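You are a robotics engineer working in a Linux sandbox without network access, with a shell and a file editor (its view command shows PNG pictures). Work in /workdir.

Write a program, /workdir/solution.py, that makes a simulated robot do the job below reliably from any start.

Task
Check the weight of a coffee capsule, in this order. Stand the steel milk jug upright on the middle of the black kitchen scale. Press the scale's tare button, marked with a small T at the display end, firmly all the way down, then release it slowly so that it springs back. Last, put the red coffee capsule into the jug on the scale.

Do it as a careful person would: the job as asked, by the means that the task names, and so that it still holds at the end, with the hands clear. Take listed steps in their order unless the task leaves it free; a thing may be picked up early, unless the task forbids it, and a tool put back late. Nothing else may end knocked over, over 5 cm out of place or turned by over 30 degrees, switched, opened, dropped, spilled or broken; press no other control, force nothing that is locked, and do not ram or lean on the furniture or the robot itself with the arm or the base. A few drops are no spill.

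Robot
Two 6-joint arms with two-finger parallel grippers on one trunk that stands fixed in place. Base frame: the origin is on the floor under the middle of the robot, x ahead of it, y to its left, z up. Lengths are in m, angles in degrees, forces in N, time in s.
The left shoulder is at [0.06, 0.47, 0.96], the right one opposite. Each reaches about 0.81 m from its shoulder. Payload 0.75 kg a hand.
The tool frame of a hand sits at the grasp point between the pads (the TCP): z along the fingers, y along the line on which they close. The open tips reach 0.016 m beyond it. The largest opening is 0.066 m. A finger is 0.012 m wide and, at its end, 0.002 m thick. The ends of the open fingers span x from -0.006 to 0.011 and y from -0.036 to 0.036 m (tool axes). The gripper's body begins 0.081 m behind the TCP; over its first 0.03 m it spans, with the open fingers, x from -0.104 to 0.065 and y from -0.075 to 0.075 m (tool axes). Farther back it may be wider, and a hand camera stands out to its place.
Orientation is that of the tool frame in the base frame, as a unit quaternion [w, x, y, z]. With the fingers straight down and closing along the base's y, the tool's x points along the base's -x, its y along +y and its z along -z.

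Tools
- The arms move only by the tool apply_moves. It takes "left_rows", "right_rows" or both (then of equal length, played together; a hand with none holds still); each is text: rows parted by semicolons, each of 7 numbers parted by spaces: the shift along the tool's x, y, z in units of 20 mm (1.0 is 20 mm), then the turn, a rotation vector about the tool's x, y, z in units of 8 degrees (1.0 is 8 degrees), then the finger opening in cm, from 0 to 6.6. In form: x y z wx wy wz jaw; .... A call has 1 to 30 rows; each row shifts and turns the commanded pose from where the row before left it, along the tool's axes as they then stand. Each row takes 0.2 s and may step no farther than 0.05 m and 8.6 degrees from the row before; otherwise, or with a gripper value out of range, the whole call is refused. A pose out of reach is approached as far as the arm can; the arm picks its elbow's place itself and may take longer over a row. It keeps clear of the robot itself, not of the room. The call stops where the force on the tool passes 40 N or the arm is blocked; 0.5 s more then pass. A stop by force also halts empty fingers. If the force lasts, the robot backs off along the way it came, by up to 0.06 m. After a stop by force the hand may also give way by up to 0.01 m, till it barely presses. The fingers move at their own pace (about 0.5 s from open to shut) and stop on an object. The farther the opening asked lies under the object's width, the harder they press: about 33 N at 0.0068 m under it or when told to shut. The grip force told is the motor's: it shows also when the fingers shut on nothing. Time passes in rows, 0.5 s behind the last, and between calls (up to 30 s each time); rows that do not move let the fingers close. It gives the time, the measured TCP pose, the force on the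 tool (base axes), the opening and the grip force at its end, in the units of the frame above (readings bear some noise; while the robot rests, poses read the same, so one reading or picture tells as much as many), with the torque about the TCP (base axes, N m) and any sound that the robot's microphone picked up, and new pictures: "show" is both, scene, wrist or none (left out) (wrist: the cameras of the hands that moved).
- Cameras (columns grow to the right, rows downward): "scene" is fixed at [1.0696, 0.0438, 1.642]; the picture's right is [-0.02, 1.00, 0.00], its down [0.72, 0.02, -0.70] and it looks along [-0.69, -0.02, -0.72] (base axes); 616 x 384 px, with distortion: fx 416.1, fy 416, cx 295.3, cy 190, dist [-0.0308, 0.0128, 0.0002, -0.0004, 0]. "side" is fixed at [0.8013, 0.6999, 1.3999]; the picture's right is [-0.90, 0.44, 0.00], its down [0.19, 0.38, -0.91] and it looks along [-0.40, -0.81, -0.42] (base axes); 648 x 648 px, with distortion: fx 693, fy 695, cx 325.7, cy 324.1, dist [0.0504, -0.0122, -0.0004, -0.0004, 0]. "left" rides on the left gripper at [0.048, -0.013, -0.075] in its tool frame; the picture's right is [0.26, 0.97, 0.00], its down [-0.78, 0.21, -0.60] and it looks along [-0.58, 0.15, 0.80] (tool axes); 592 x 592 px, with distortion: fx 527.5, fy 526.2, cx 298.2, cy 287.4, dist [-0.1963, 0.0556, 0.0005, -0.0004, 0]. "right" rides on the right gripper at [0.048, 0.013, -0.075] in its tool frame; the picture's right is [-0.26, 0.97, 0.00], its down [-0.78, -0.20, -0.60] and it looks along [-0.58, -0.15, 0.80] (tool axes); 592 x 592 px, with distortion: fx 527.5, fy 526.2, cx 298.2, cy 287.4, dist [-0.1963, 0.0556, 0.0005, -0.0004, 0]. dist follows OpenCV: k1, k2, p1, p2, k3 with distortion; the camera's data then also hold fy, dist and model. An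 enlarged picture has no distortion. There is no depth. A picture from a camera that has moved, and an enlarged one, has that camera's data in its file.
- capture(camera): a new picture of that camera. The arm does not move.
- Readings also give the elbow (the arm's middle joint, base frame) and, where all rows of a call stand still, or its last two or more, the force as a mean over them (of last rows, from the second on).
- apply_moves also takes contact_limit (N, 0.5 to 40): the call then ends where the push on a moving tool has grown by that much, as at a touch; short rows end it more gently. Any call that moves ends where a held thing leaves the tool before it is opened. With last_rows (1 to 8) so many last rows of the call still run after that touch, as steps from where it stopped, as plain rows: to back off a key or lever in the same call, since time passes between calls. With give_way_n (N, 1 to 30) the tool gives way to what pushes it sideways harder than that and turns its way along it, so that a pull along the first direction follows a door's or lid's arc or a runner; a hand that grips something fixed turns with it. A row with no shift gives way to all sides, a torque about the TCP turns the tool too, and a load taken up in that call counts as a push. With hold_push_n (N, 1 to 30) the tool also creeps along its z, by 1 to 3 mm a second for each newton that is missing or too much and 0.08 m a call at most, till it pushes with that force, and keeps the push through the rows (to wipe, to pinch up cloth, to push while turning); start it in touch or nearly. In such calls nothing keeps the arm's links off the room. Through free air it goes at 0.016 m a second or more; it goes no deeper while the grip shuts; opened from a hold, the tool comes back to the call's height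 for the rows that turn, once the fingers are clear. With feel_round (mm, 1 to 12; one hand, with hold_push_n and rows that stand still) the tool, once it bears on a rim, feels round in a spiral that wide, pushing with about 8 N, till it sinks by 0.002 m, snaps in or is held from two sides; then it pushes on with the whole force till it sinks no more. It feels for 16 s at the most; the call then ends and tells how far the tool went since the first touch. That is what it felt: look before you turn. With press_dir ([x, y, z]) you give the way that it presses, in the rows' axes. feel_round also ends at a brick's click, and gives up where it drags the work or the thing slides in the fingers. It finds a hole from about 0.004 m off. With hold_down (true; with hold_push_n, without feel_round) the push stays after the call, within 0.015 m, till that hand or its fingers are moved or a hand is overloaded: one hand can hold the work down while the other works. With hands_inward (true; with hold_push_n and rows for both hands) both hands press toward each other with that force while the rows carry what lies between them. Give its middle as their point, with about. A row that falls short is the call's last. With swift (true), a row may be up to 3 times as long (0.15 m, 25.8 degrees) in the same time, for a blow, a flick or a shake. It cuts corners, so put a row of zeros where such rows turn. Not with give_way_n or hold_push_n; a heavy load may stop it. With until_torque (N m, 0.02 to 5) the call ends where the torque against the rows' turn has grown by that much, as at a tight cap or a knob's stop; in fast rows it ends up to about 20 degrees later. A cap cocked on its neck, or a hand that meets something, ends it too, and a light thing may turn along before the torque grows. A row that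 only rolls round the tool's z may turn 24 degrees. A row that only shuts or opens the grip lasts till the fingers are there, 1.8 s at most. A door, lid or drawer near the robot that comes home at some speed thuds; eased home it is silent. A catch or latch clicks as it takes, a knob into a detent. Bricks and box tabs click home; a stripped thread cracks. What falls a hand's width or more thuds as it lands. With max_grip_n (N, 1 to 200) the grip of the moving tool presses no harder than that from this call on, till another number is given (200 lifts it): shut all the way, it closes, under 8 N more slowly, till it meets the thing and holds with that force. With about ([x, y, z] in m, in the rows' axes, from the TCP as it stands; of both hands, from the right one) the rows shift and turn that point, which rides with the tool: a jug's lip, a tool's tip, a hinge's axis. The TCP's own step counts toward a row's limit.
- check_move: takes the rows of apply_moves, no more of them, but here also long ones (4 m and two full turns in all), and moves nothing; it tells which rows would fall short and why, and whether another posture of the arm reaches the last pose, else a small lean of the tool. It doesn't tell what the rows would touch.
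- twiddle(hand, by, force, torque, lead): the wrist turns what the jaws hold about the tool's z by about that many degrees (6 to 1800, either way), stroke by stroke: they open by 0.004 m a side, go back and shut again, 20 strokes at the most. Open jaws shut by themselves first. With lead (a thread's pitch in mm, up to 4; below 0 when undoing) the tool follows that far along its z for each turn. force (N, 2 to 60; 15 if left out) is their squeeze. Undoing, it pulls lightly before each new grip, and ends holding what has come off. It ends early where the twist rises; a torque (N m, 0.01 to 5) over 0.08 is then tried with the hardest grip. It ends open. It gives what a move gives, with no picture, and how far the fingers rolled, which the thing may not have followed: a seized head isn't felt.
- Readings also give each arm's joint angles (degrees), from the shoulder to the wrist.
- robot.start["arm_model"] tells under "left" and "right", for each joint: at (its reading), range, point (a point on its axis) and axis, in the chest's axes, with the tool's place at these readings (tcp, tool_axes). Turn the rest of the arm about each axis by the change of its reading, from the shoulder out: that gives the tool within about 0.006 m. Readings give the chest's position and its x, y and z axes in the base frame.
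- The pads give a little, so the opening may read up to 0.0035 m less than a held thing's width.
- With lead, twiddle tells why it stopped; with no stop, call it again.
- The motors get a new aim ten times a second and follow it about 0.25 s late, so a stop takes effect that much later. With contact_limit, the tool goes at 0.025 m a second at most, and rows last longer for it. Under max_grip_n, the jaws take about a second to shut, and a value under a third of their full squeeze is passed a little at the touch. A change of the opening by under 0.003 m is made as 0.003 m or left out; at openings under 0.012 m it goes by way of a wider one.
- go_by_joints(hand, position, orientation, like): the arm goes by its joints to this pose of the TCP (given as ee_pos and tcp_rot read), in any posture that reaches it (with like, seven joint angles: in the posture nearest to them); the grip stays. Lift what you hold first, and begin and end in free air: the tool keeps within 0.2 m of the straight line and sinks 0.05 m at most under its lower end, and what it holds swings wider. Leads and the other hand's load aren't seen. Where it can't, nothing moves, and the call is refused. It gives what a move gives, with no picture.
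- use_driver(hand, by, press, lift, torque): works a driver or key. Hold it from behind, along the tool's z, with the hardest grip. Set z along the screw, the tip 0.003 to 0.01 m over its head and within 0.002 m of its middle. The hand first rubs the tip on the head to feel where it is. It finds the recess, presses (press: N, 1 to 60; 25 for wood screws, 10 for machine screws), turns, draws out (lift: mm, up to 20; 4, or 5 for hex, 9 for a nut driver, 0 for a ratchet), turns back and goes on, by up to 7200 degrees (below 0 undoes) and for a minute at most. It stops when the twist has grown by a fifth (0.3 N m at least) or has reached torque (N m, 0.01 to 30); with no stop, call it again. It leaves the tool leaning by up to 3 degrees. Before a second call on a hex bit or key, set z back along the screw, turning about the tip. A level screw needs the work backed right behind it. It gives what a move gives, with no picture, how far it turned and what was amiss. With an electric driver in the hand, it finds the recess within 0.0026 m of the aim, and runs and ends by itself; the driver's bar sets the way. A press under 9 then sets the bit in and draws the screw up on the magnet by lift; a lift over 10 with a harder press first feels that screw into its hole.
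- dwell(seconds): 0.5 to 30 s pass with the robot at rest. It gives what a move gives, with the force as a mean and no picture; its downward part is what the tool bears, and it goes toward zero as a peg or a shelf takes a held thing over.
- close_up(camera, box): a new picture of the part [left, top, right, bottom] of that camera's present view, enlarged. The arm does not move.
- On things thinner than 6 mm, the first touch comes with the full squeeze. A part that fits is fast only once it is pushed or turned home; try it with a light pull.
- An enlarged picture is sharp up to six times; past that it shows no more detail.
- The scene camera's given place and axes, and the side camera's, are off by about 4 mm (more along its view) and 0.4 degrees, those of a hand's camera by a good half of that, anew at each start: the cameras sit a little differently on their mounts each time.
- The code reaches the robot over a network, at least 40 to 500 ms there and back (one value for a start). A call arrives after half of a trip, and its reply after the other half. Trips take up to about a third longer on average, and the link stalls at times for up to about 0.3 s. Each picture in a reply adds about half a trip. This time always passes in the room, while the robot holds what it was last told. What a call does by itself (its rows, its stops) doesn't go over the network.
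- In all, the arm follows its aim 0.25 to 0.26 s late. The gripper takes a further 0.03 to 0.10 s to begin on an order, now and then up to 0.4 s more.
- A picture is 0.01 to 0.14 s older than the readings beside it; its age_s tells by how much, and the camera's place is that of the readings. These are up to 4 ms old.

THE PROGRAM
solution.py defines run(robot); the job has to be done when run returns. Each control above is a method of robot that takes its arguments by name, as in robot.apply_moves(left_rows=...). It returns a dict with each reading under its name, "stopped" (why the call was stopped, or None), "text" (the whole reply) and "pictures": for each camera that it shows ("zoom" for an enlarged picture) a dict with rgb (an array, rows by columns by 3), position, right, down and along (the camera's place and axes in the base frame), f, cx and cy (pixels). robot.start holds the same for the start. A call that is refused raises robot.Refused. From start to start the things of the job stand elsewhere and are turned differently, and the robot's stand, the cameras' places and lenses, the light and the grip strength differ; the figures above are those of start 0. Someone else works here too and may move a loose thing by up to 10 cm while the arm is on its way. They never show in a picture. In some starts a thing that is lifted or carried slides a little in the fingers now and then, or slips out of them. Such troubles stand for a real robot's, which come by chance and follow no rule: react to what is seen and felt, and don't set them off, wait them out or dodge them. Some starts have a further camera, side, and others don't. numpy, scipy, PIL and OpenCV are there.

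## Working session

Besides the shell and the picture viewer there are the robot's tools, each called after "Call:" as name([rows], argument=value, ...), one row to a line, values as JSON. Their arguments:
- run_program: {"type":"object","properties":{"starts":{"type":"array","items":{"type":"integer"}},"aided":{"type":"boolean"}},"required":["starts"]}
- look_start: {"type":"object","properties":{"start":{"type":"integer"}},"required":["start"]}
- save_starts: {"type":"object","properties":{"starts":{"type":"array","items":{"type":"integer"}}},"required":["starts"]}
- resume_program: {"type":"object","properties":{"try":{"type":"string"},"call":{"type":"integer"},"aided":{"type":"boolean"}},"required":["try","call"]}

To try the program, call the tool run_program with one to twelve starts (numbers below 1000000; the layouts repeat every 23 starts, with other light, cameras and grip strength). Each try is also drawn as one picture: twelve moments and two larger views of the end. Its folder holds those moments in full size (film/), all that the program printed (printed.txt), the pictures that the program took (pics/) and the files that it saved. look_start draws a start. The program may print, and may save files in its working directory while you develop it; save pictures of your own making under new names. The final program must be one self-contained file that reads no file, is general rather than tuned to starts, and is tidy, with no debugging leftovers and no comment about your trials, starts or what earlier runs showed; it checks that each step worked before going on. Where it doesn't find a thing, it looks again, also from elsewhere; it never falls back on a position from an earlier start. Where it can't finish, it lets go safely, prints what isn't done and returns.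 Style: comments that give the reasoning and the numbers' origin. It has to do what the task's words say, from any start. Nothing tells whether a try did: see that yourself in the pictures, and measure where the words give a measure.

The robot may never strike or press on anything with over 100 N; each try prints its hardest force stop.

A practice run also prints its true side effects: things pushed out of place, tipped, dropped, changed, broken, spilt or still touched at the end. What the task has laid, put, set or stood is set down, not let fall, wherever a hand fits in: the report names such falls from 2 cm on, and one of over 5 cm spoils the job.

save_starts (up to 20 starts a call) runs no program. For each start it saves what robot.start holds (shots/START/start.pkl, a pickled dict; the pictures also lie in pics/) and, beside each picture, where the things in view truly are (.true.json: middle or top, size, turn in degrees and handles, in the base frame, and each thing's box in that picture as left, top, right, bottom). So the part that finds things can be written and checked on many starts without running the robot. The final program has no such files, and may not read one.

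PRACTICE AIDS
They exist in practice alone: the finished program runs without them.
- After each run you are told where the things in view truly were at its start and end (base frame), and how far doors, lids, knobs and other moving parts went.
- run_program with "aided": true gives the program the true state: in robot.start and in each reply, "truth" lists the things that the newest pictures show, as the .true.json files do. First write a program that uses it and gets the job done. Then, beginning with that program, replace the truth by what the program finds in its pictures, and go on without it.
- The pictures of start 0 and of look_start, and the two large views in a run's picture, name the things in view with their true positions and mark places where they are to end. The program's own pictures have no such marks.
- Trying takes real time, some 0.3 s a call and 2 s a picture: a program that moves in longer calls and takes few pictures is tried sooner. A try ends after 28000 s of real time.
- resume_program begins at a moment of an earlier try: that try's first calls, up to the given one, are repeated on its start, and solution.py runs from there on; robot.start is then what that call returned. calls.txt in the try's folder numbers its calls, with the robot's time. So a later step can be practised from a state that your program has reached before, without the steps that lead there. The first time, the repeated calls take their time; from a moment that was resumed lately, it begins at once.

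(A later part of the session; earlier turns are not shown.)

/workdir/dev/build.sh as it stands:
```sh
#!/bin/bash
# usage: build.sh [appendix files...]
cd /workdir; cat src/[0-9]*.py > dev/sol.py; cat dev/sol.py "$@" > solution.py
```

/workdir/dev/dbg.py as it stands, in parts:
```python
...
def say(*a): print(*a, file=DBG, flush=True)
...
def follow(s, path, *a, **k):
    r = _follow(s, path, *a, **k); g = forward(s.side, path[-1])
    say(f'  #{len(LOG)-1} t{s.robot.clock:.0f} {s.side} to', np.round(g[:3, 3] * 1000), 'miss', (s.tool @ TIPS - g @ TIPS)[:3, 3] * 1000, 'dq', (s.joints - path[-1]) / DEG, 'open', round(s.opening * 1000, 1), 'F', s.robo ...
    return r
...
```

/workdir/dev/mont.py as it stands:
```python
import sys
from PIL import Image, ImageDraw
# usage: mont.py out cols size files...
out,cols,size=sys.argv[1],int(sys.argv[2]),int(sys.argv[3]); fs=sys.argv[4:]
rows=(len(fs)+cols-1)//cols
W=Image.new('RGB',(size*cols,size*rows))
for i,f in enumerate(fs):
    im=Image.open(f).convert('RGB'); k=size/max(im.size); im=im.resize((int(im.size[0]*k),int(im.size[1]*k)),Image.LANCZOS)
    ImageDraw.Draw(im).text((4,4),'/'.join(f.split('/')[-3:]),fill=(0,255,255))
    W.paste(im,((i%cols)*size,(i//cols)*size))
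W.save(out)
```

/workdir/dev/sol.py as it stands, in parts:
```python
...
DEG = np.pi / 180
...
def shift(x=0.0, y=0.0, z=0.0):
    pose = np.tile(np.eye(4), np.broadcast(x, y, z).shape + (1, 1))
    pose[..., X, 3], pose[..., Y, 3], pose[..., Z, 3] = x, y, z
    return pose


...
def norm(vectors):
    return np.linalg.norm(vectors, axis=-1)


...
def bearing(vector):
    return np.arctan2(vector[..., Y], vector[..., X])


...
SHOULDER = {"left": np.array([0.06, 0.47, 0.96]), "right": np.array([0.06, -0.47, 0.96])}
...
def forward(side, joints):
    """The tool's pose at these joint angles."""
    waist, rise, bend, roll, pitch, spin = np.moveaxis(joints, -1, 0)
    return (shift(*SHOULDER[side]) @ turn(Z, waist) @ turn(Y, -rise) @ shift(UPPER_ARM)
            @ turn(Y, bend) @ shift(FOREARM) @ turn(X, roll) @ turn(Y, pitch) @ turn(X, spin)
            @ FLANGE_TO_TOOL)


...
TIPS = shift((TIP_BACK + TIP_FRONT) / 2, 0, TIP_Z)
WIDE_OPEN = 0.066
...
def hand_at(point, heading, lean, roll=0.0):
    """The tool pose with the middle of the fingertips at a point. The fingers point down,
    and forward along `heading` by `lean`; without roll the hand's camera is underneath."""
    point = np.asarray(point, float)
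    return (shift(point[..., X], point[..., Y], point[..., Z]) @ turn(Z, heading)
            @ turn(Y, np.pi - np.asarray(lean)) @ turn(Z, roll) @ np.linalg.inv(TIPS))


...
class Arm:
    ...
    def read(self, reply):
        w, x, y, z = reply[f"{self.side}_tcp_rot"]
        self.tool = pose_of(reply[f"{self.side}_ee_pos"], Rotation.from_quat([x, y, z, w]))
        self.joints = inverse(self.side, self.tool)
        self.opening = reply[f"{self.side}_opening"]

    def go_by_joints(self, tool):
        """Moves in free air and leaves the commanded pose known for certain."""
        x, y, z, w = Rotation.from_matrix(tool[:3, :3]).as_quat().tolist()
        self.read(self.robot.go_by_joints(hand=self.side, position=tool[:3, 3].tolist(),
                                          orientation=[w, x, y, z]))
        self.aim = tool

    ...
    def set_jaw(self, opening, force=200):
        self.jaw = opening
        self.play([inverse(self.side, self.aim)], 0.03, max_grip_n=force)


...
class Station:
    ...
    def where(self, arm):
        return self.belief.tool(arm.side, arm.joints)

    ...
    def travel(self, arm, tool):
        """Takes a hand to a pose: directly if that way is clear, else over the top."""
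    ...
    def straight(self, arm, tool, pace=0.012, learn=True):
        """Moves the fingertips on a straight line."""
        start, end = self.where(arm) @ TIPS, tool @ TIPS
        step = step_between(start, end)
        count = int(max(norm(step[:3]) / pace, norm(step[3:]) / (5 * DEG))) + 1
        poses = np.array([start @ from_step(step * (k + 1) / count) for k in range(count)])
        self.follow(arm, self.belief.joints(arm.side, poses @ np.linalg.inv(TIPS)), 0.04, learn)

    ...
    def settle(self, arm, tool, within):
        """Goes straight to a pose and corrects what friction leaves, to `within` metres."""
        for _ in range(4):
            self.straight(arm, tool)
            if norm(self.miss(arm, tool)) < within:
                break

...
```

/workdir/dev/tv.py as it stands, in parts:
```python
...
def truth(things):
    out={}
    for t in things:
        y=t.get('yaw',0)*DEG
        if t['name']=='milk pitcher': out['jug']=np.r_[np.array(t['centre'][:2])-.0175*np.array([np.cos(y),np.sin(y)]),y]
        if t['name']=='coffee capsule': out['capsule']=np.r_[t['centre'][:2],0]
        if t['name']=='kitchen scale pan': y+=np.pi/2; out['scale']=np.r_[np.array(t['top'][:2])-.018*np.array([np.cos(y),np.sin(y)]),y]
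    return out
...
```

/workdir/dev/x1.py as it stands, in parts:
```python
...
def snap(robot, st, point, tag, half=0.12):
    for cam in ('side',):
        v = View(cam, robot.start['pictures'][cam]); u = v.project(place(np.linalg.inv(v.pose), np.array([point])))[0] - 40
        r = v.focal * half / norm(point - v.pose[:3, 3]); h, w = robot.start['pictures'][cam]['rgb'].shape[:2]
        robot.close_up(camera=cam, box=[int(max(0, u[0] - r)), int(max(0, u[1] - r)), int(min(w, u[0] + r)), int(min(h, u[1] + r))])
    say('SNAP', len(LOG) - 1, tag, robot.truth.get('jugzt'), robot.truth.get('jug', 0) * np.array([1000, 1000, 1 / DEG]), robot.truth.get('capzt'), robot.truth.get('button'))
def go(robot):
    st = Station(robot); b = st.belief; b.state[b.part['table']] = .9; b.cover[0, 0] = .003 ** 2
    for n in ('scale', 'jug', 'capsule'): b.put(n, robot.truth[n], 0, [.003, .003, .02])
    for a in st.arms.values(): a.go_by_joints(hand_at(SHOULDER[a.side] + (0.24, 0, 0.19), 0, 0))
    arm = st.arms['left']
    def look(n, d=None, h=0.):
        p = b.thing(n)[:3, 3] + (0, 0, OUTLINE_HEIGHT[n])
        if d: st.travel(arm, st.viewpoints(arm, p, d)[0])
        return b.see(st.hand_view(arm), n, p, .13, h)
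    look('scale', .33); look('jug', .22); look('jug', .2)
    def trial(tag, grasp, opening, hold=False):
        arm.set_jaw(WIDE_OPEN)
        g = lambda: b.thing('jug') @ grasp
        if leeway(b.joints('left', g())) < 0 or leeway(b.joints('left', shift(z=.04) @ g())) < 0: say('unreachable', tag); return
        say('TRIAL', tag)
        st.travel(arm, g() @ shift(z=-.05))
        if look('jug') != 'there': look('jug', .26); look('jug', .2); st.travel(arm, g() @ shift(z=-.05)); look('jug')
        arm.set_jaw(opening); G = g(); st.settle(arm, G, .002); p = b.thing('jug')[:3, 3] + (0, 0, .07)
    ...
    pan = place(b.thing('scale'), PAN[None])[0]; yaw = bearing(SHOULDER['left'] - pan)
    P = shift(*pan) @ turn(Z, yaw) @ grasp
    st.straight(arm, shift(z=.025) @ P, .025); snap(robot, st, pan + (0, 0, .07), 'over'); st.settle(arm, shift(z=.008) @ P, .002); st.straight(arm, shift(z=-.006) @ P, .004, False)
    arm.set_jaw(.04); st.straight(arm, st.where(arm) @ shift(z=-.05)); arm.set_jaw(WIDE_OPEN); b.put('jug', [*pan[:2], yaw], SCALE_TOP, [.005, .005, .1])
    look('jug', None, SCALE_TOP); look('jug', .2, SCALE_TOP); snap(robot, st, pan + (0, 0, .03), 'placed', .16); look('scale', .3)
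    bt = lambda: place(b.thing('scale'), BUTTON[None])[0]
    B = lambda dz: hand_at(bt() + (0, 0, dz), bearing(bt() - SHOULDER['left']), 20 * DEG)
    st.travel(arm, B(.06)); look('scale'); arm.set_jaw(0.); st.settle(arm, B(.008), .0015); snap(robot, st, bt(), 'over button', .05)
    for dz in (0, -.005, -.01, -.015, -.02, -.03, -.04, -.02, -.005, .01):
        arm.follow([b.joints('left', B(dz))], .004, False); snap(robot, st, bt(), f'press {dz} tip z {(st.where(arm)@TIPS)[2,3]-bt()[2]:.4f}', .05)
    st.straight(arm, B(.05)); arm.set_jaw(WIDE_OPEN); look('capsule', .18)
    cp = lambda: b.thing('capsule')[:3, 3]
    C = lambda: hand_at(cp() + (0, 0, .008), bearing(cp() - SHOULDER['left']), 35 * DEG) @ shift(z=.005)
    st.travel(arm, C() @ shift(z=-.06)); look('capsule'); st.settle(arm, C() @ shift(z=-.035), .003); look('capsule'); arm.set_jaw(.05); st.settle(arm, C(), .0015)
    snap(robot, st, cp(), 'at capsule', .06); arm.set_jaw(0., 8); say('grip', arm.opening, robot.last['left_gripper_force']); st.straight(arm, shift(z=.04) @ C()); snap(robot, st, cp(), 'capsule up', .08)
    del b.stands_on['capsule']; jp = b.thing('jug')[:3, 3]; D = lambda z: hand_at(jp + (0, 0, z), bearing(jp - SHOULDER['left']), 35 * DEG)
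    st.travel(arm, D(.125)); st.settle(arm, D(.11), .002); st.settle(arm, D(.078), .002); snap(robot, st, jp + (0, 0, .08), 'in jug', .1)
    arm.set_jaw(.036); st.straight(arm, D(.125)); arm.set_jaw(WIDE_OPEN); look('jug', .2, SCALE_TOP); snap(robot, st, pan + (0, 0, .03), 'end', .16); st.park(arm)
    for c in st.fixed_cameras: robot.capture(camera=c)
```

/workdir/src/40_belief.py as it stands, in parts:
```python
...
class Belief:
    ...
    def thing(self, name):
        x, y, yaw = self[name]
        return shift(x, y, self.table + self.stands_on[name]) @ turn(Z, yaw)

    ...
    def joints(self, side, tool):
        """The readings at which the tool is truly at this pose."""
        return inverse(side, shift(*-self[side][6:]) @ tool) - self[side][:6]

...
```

View /workdir/dev/m0.png

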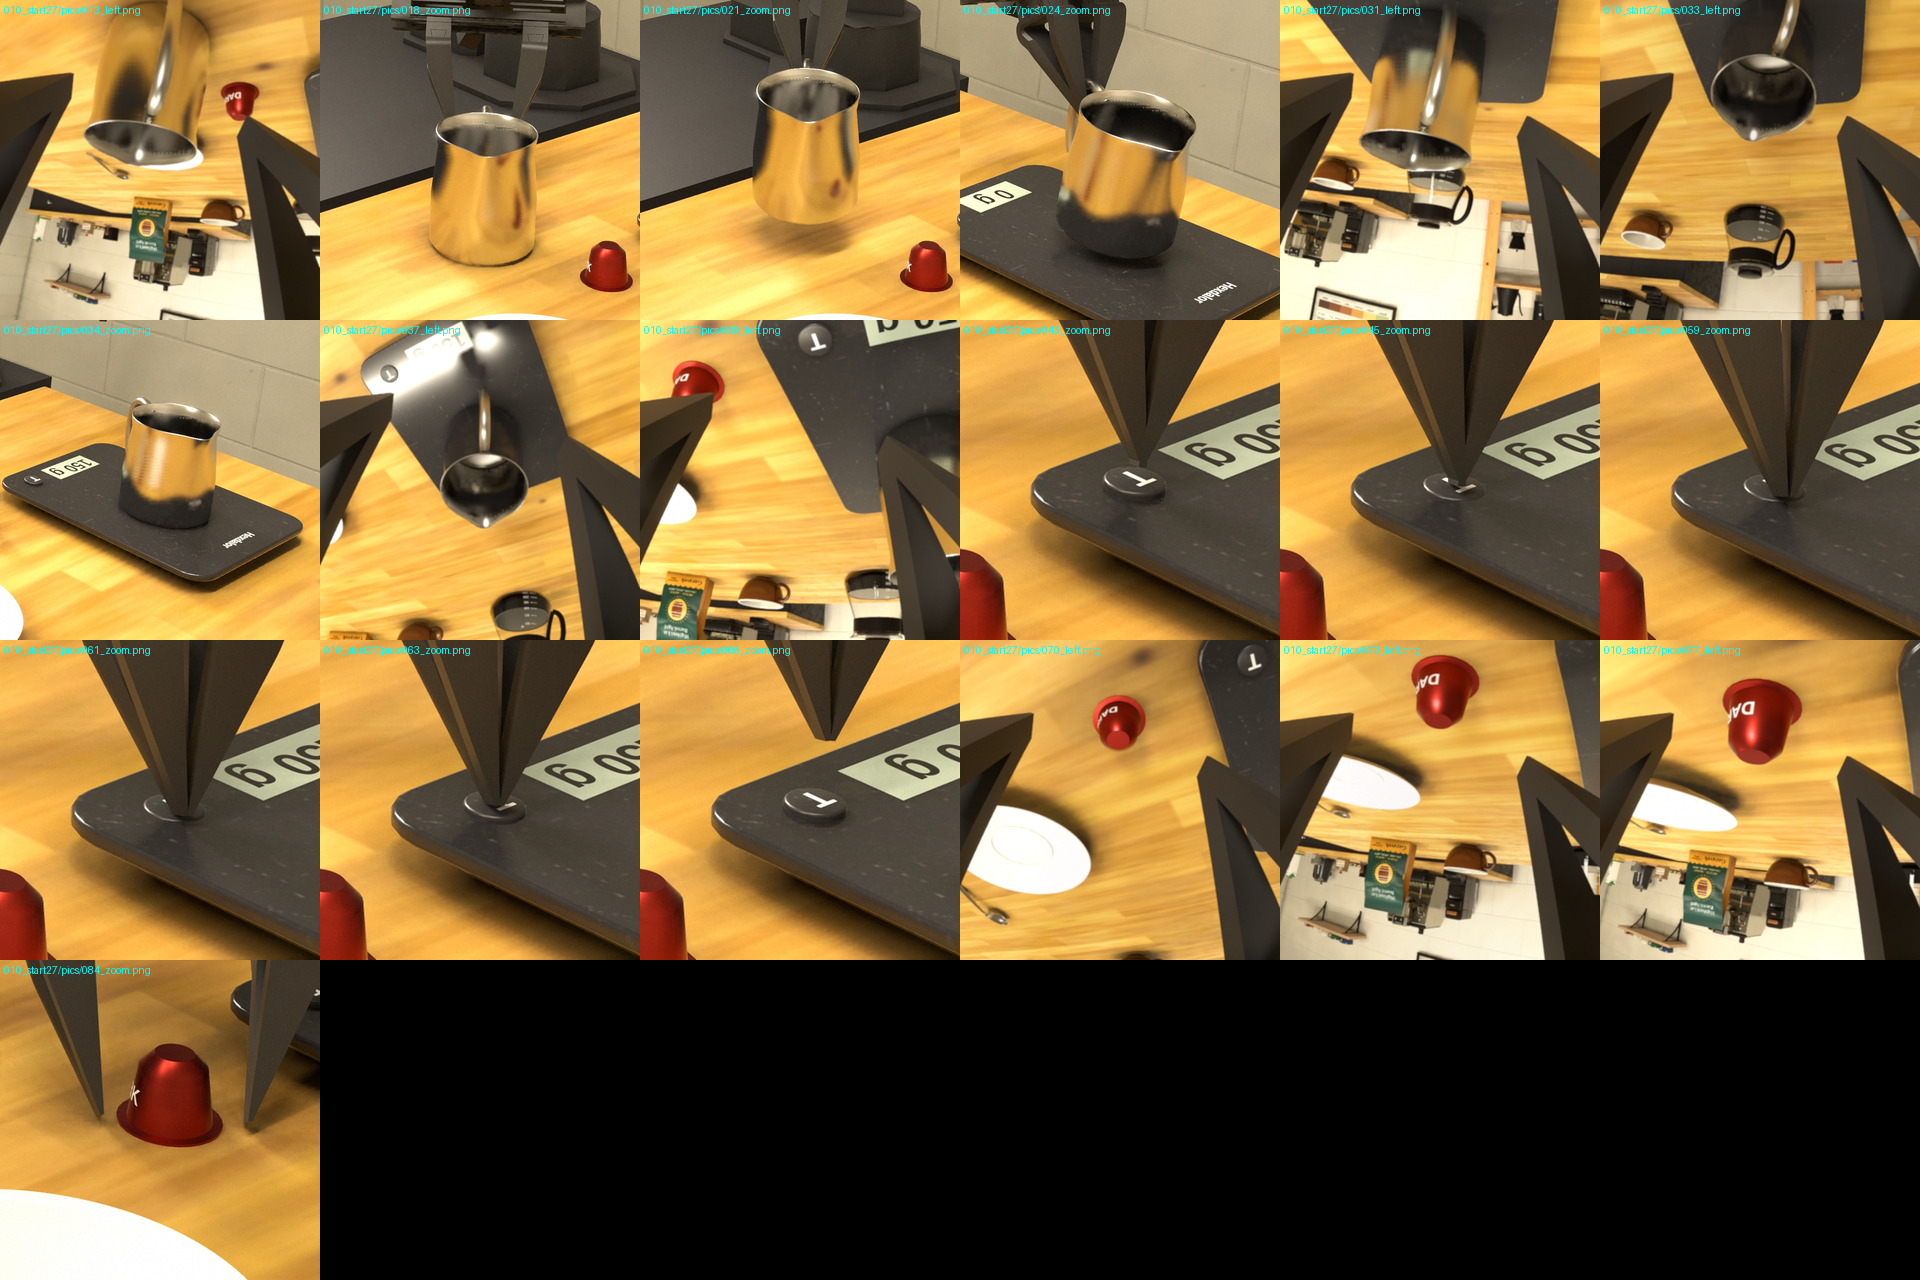

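```bash
cd /workdir; python3 - <<'E'
s=open('dev/x1.py').read()
s=s.replace("for dz in (0, -.005, -.01, -.015, -.02, -.03, -.04, -.02, -.005, .01):","for dz in (-.015, .01):").replace("arm.follow([b.joints('left', B(dz))], .004, False)","arm.follow([b.joints('left', B(dz))], .002, False)")
s=s.replace("cp() + (0, 0, .008), bearing(cp() - SHOULDER['left']), 35 * DEG) @ shift(z=.005)","cp() + (0, 0, .015), bearing(cp() - SHOULDER['left']), 35 * DEG) @ shift(z=.006)")
s=s.replace("arm.set_jaw(.036)","arm.set_jaw(arm.opening+.007)")
open('dev/x1.py','w').write(s)
E
dev/build.sh dev/dbg.py dev/x1.py; python3 -c "import solution"
```

```text
(no output)
```

Call:
run_program(starts=[27], aided=true)

```text
start 27: the program ran to its end; ended at 88 s after 73 calls; force stops 0; side effects: none; picture: runs/011_start27/film.png
truly, at the start (base frame, m): milk pitcher middle [0.398, 0.062, 0.945], turned 137.0 degrees; kitchen scale pan top [0.594, 0.23, 0.918], turned -90.0 degrees; kitchen scale tare button middle [0.49, 0.175, 0.919], slid to -0.0 (shut 0.0, open 0.002); coffee capsule middle [0.503, 0.085, 0.913], turned -62.0 degrees; kitchen scale middle [0.576, 0.23, 0.909], turned -90.0 degrees
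truly, at the end (base frame, m): milk pitcher middle [0.58, 0.233, 0.963], turned 155.0 degrees; kitchen scale pan top [0.594, 0.23, 0.918], turned -90.0 degrees; kitchen scale tare button middle [0.49, 0.175, 0.919], slid to -0.0 (shut 0.0, open 0.002); coffee capsule middle [0.588, 0.229, 0.935], turned -43.0 degrees; kitchen scale middle [0.576, 0.23, 0.909], turned -90.0 degrees
truly, parts that move: kitchen scale tare button slides from 0 (shut) to 2 (open) mm: -0 at the start, -0 to 2 on the way, -0 at the end
```

```bash
cd /workdir; cut -c1-200 runs/011_start27/debug.txt | tail -n +28; python3 dev/mont.py dev/m0.png 5 380 $(ls runs/011_start27/pics/*.png | tail -n 14 | grep -v _side); python3 - <<'E'
import pickle
L=pickle.load(open('runs/011_start27/log.pkl','rb'))['log']
for i,(n,kw,r) in enumerate(L):
    if 'heard' in r.get('text',''): print(i,n,{k:v for k,v in r.items() if 'heard' in k or 'sound' in k}, list(r.keys())[:4])
E
```

```text
  #33 t37 left to [489. 170. 997.] miss [-1.4 -1.  -0.6] dq [-0.2  0.2  0.4  0.1 -0.4 -0.4] open 65.6 F [3.3, -2.1, 7.2]
 #34 SEE left scale None ['0.93/0.3', '0.36/0.6', '0.31/0.5', '1.00/0.3'] chg [0. 0. 0.] err [-1.4  1.6  0.2] table 898.4
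  #36 t40 left to [490. 171. 945.] miss [-0.8 -0.  -1.6] dq [-0.1 -0.1  0.2  0.1 -0.1  0.1] open 0.0 F [3.5, -3.2, 7.1]
  #37 t41 left to [490. 171. 945.] miss [0.  0.2 1.8] dq [ 0.  -0.  -0.4 -0.1  0.7 -0.1] open 0.0 F [-7.5, 4.7, -7.2]
  #38 t42 left to [490. 171. 945.] miss [ 0.5  0.3 -0.6] dq [ 0.  -0.   0.1  0.  -0.2  0. ] open 0.0 F [14.5, -9.2, 2.6]
SNAP 39 over button (0.963, 0) [596.9 226.6 155. ] (0.913, 0) -0.0
  SOUND heard: click
  #40 t47 left to [490. 171. 922.] miss [ 3.3 -2.5 17.8] dq [-0.   1.3 -1.   0.1  0.7  0.1] open 0.0 F [2.0, -1.2, 25.9]
SNAP 41 press -0.015 tip z 0.0026 (0.963, 0) [596.9 226.6 155. ] (0.913, 0) 0.002
  #42 t54 left to [490. 171. 947.] miss [ 0.7 -0.8  1.8] dq [ 0.1  0.1 -0.1 -0.4 -0.1  0.4] open 0.0 F [-2.1, 0.9, -9.3]
SNAP 43 press 0.01 tip z 0.0118 (0.963, 0) [596.9 226.6 155. ] (0.913, 0) -0.0
  #44 t55 left to [489. 170. 987.] miss [ 1.2 -0.2  1.6] dq [ 0.1  0.1 -0.1 -0.1 -0.2  0.1] open 0.0 F [-1.7, 2.4, -9.3]
  #46 t58 left to [471.  96. 994.] miss [ 0.5  0.2 -0.4] dq [ 0.1  0.5  1.1 -0.1 -1.   0.3] open 66.0 F [-21.8, 18.3, -9.5]
 #47 SEE left capsule moved ['0.00/0.0', '0.86/1.0', '0.00/0.0'] chg [ 48.4 -35.6  -0.9] err [-8.6  7.4 -0.9] table 898.3
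  #48 t60 left to [525.  67. 976.] miss [ 0.2  0.9 -0.9] dq [ 0.1 -0.2 -0.3 -0.2  0.6  0.5] open 66.0 F [20.1, -16.9, 2.1]
 #49 SEE left capsule moved ['0.00/0.0', '0.70/1.0', '0.70/1.0', '0.10/1.0', '0.00/0.0'] chg [ 31.6 -22.9   0.9] err [1.  1.5 0. ] table 898.2
  #50 t63 left to [567.  35. 957.] miss [-1.5  1.1 -0.5] dq [ 0.   0.2  0.2 -0.1  0.4  0.2] open 66.0 F [-21.8, 17.2, -2.5]
 #51 SEE left capsule there ['0.71/1.0', '0.71/1.0', '0.20/0.8', '0.17/1.0', '0.73/1.0'] chg [-0.7  0.6 -5.8] err [ 0.3  2.2 -5.7] table 898.2
  #53 t65 left to [581.  22. 928.] miss [ 0.5 -2.1  3.3] dq [-0.1 -0.2 -0.9  0.1  0.3 -0.1] open 50.0 F [-26.5, 22.7, -3.1]
  #54 t66 left to [581.  22. 928.] miss [ 0.9 -2.   3.1] dq [-0.1 -0.3 -1.   0.   0.4 -0. ] open 50.0 F [17.9, -16.3, 0.3]
  #55 t67 left to [581.  22. 928.] miss [ 0.5 -1.  -0. ] dq [-0.  -0.1 -0.2 -0.1 -0.2  0.2] open 50.0 F [28.1, -24.3, 2.8]
SNAP 56 at capsule (0.963, 0) [596.9 226.6 155. ] (0.913, 0) -0.0
grip 0.0272 6.4
  #58 t71 left to [581.  22. 968.] miss [ 0.2  1.  -1.5] dq [ 0.   0.4  1.   0.2 -0.7 -0.4] open 27.2 F [-28.9, 23.5, -7.4]
SNAP 59 capsule up (0.963, 0) [596.9 226.6 155. ] (0.952, 1) -0.0
  #60 t75 left to [ 592.  226. 1061.] miss [-1.   1.3 -0.3] dq [ 0.1  0.5  0.9 -0.3 -0.6  0.5] open 26.0 F [22.3, -11.5, 6.8]
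  #61 t76 left to [ 592.  226. 1046.] miss [-0.8  1.2 -3.3] dq [ 0.2 -0.   0.4 -0.4 -0.1  0.5] open 26.0 F [4.9, -1.3, 8.0]
  #62 t77 left to [ 592.  226. 1046.] miss [-0.1  0.4  1.2] dq [-0.1 -0.  -0.3  0.6  0.4 -0.6] open 26.0 F [-19.6, 8.8, -8.3]
  #63 t78 left to [ 592.  226. 1014.] miss [ 0.4 -0.1 -0.9] dq [-0.1 -0.   0.2  0.5 -0.4 -0.7] open 26.0 F [5.7, -3.0, 9.1]
SNAP 64 in jug (0.963, 0) [596.9 226.6 155. ] (0.998, 4) -0.0
  #66 t82 left to [ 592.  226. 1061.] miss [ 0.3 -1.   5.6] dq [-0.   0.2 -0.6 -0.2  0.2  0.1] open 33.2 F [-4.3, 2.4, -9.8]
  #68 t84 left to [ 535.  240. 1101.] miss [ 1.   1.6 -2.4] dq [ 0.2  0.1  0.7  0.  -0.6  0.2] open 66.0 F [-23.2, 11.4, -14.7]
 #69 SEE left jug there ['0.76/1.0'] chg [0.2 0.  0.3] err [-1.9  4.3  1.1] table 899.1
SNAP 70 end (0.963, 0) [595.9 225.6 155. ] (0.935, 0) -0.0
  #71 t88 left to [ 308.  467. 1166.] miss [-1.1 -0.8  4.1] dq [ 0.1  0.4 -0.5 -0.4  0.2  0.5] open 66.0 F [11.3, -1.4, 9.6]
40 apply_moves {'heard': 'click'} ['stopped', 'text', 'clock', 'left_ee_pos']
```

View /workdir/dev/m0.png

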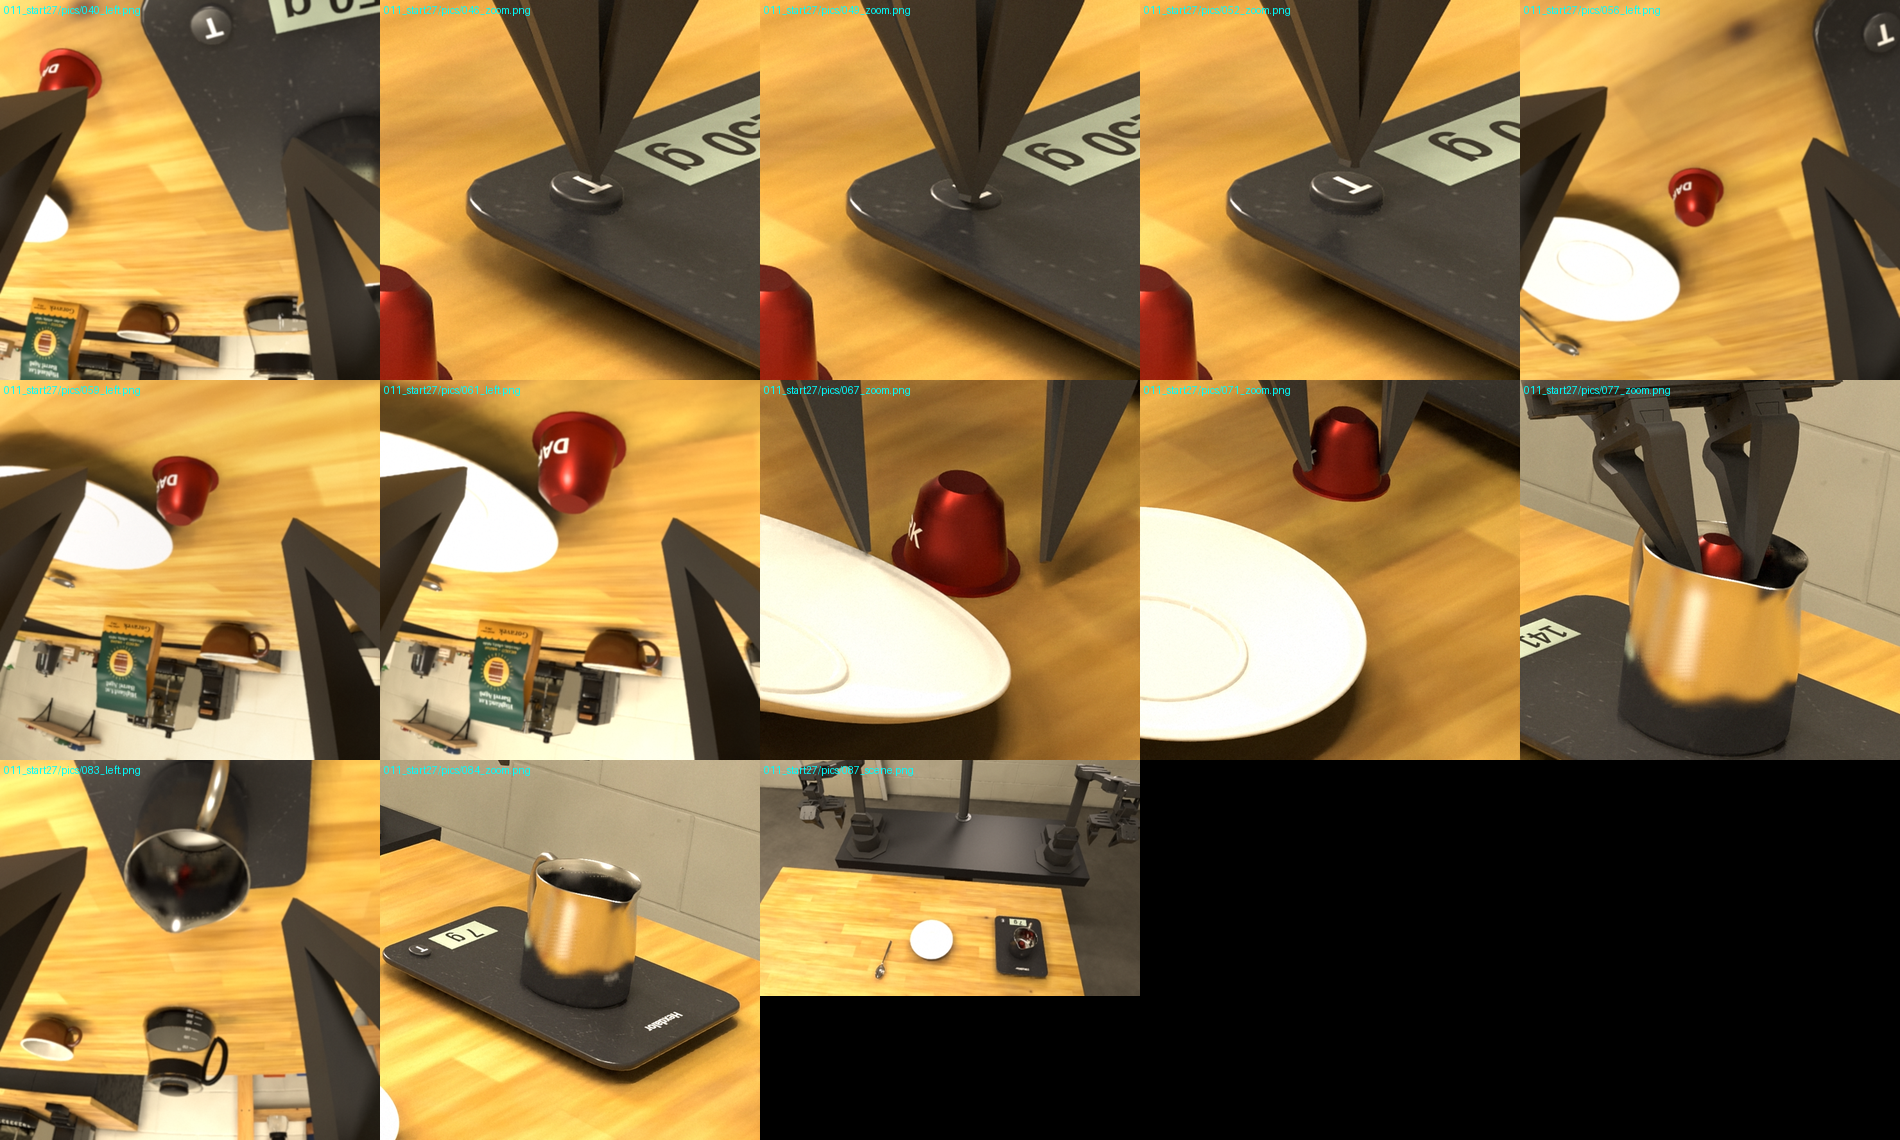

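```bash
cd /workdir; python3 - <<'E'
s=open('dev/x1.py').read()
a=s.index("    look('scale', .33)")
s=s[:a]+'''    for bend in (30, 25, 21, 18, 15, 12):
        for rise in (30,):
            q = np.array([-25, rise + bend / 2, bend, 0, 55, 0]) * DEG
            for dq in ((0, 3, 5, 0, 0, 0), (0, 0, 0, 0, 0, 0), (0, -3, -2, 0, 0, 0), (0, 0, 3, 0, 0, 0), (0, 2, 0, 0, 0, 0), (0, -1, 2, 0, 0, 0)):
                ok = arm.follow([q + np.array(dq) * DEG], .03); say('BEND', round(arm.joints[2] / DEG), ok, round(norm(np.array(robot.last['left_ft_force']))))
                if not ok: arm.go_by_joints(forward('left', np.array([-25, 55, 50, 0, 55, 0]) * DEG))
    look('scale', .33); look('jug', .22); look('jug', .2)
    for lean, x, z in ((35, 58, 64), (35, 48, 67), (35, 52, 70), (35, 54, 57), (35, 60, 70), (45, 50, 66), (45, 58, 55), (10, 52, 66), (10, 60, 62), (10, 52, 74), (-10, 60, 66)):
        grasp = hand_at((x / 1000, 0, z / 1000), np.pi, lean * DEG); g = lambda: b.thing('jug') @ grasp
        st.travel(arm, g() @ shift(z=-.05))
        if look('jug') != 'there': look('jug', .26); look('jug', .2); st.travel(arm, g() @ shift(z=-.05)); look('jug')
        G = g(); st.settle(arm, G, .002); arm.set_jaw(0.); o = arm.opening; p = b.thing('jug')[:3, 3] + (0, 0, .07)
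        try:
            st.straight(arm, shift(z=.04) @ G); snap(robot, st, p, 'lifted'); t1 = robot.truth['jugzt']
            st.straight(arm, shift(.0, .08, .04) @ G, .025); st.straight(arm, shift(z=.04) @ G, .025); robot.dwell(seconds=3); snap(robot, st, p, 'shaken')
            say('GRASP', lean, x, z, 'open', o, arm.opening, t1, robot.truth['jugzt'], 'tip z', ((st.where(arm) @ TIPS)[2, 3] - (G @ TIPS)[2, 3]) * 1000)
            st.straight(arm, shift(z=.01) @ G, .012, False); st.straight(arm, shift(z=-.004) @ G, .004, False)
        except Trouble: say('GRASP lost', lean, x, z)
        arm.set_jaw(WIDE_OPEN); st.straight(arm, st.where(arm) @ shift(z=-.05)); look('jug', .2)
'''
open('dev/x2.py','w').write(s)
E
dev/build.sh dev/dbg.py dev/x2.py; python3 -c "import solution"
```

```text
(no output)
```

Call:
run_program(starts=[27,19], aided=true)

```text
start 27: the program ran to its end; ended at 325 s after 245 calls; force stops 2, the hardest at 40 N; side effects: none; picture: runs/012_start27/film.png
truly, at the start (base frame, m): milk pitcher middle [0.398, 0.062, 0.945], turned 137.0 degrees; kitchen scale pan top [0.594, 0.23, 0.918], turned -90.0 degrees; kitchen scale tare button middle [0.49, 0.175, 0.919], slid to -0.0 (shut 0.0, open 0.002); coffee capsule middle [0.503, 0.085, 0.913], turned -62.0 degrees; kitchen scale middle [0.576, 0.23, 0.909], turned -90.0 degrees
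truly, at the end (base frame, m): milk pitcher middle [0.378, 0.154, 0.945], turned 170.0 degrees; kitchen scale pan top [0.594, 0.23, 0.918], turned -90.0 degrees; kitchen scale tare button middle [0.49, 0.175, 0.919], slid to -0.0 (shut 0.0, open 0.002); coffee capsule middle [0.503, 0.085, 0.913], turned -62.0 degrees; kitchen scale middle [0.576, 0.23, 0.909], turned -90.0 degrees; saucer middle [0.586, -0.07, 0.91], turned -90.0 degrees
truly, parts that move: kitchen scale tare button slides from 0 (shut) to 2 (open) mm: -0 at the start, -0 to -0 on the way, -0 at the end

start 19: the program ran to its end; ended at 316 s after 248 calls; force stops 3, the hardest at 40 N; side effects: none; picture: runs/012_start19/film.png
truly, at the start (base frame, m): milk pitcher middle [0.382, 0.063, 0.945], turned 136.0 degrees; kitchen scale pan top [0.504, 0.334, 0.918], turned -45.0 degrees; kitchen scale tare button middle [0.47, 0.222, 0.919], slid to -0.0 (shut 0.0, open 0.002); coffee capsule middle [0.613, 0.213, 0.913], turned 85.0 degrees; kitchen scale middle [0.491, 0.322, 0.909], turned -45.0 degrees
truly, at the end (base frame, m): milk pitcher middle [0.393, 0.062, 0.945], turned 139.0 degrees; kitchen scale pan top [0.504, 0.334, 0.918], turned -45.0 degrees; kitchen scale tare button middle [0.47, 0.222, 0.919], slid to -0.0 (shut 0.0, open 0.002); coffee capsule middle [0.613, 0.213, 0.913], turned 85.0 degrees; kitchen scale middle [0.491, 0.322, 0.909], turned -45.0 degrees; saucer middle [0.711, 0.117, 0.91], turned -45.0 degrees
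truly, parts that move: kitchen scale tare button slides from 0 (shut) to 2 (open) mm: -0 at the start, -0 to -0 on the way, -0 at the end
```

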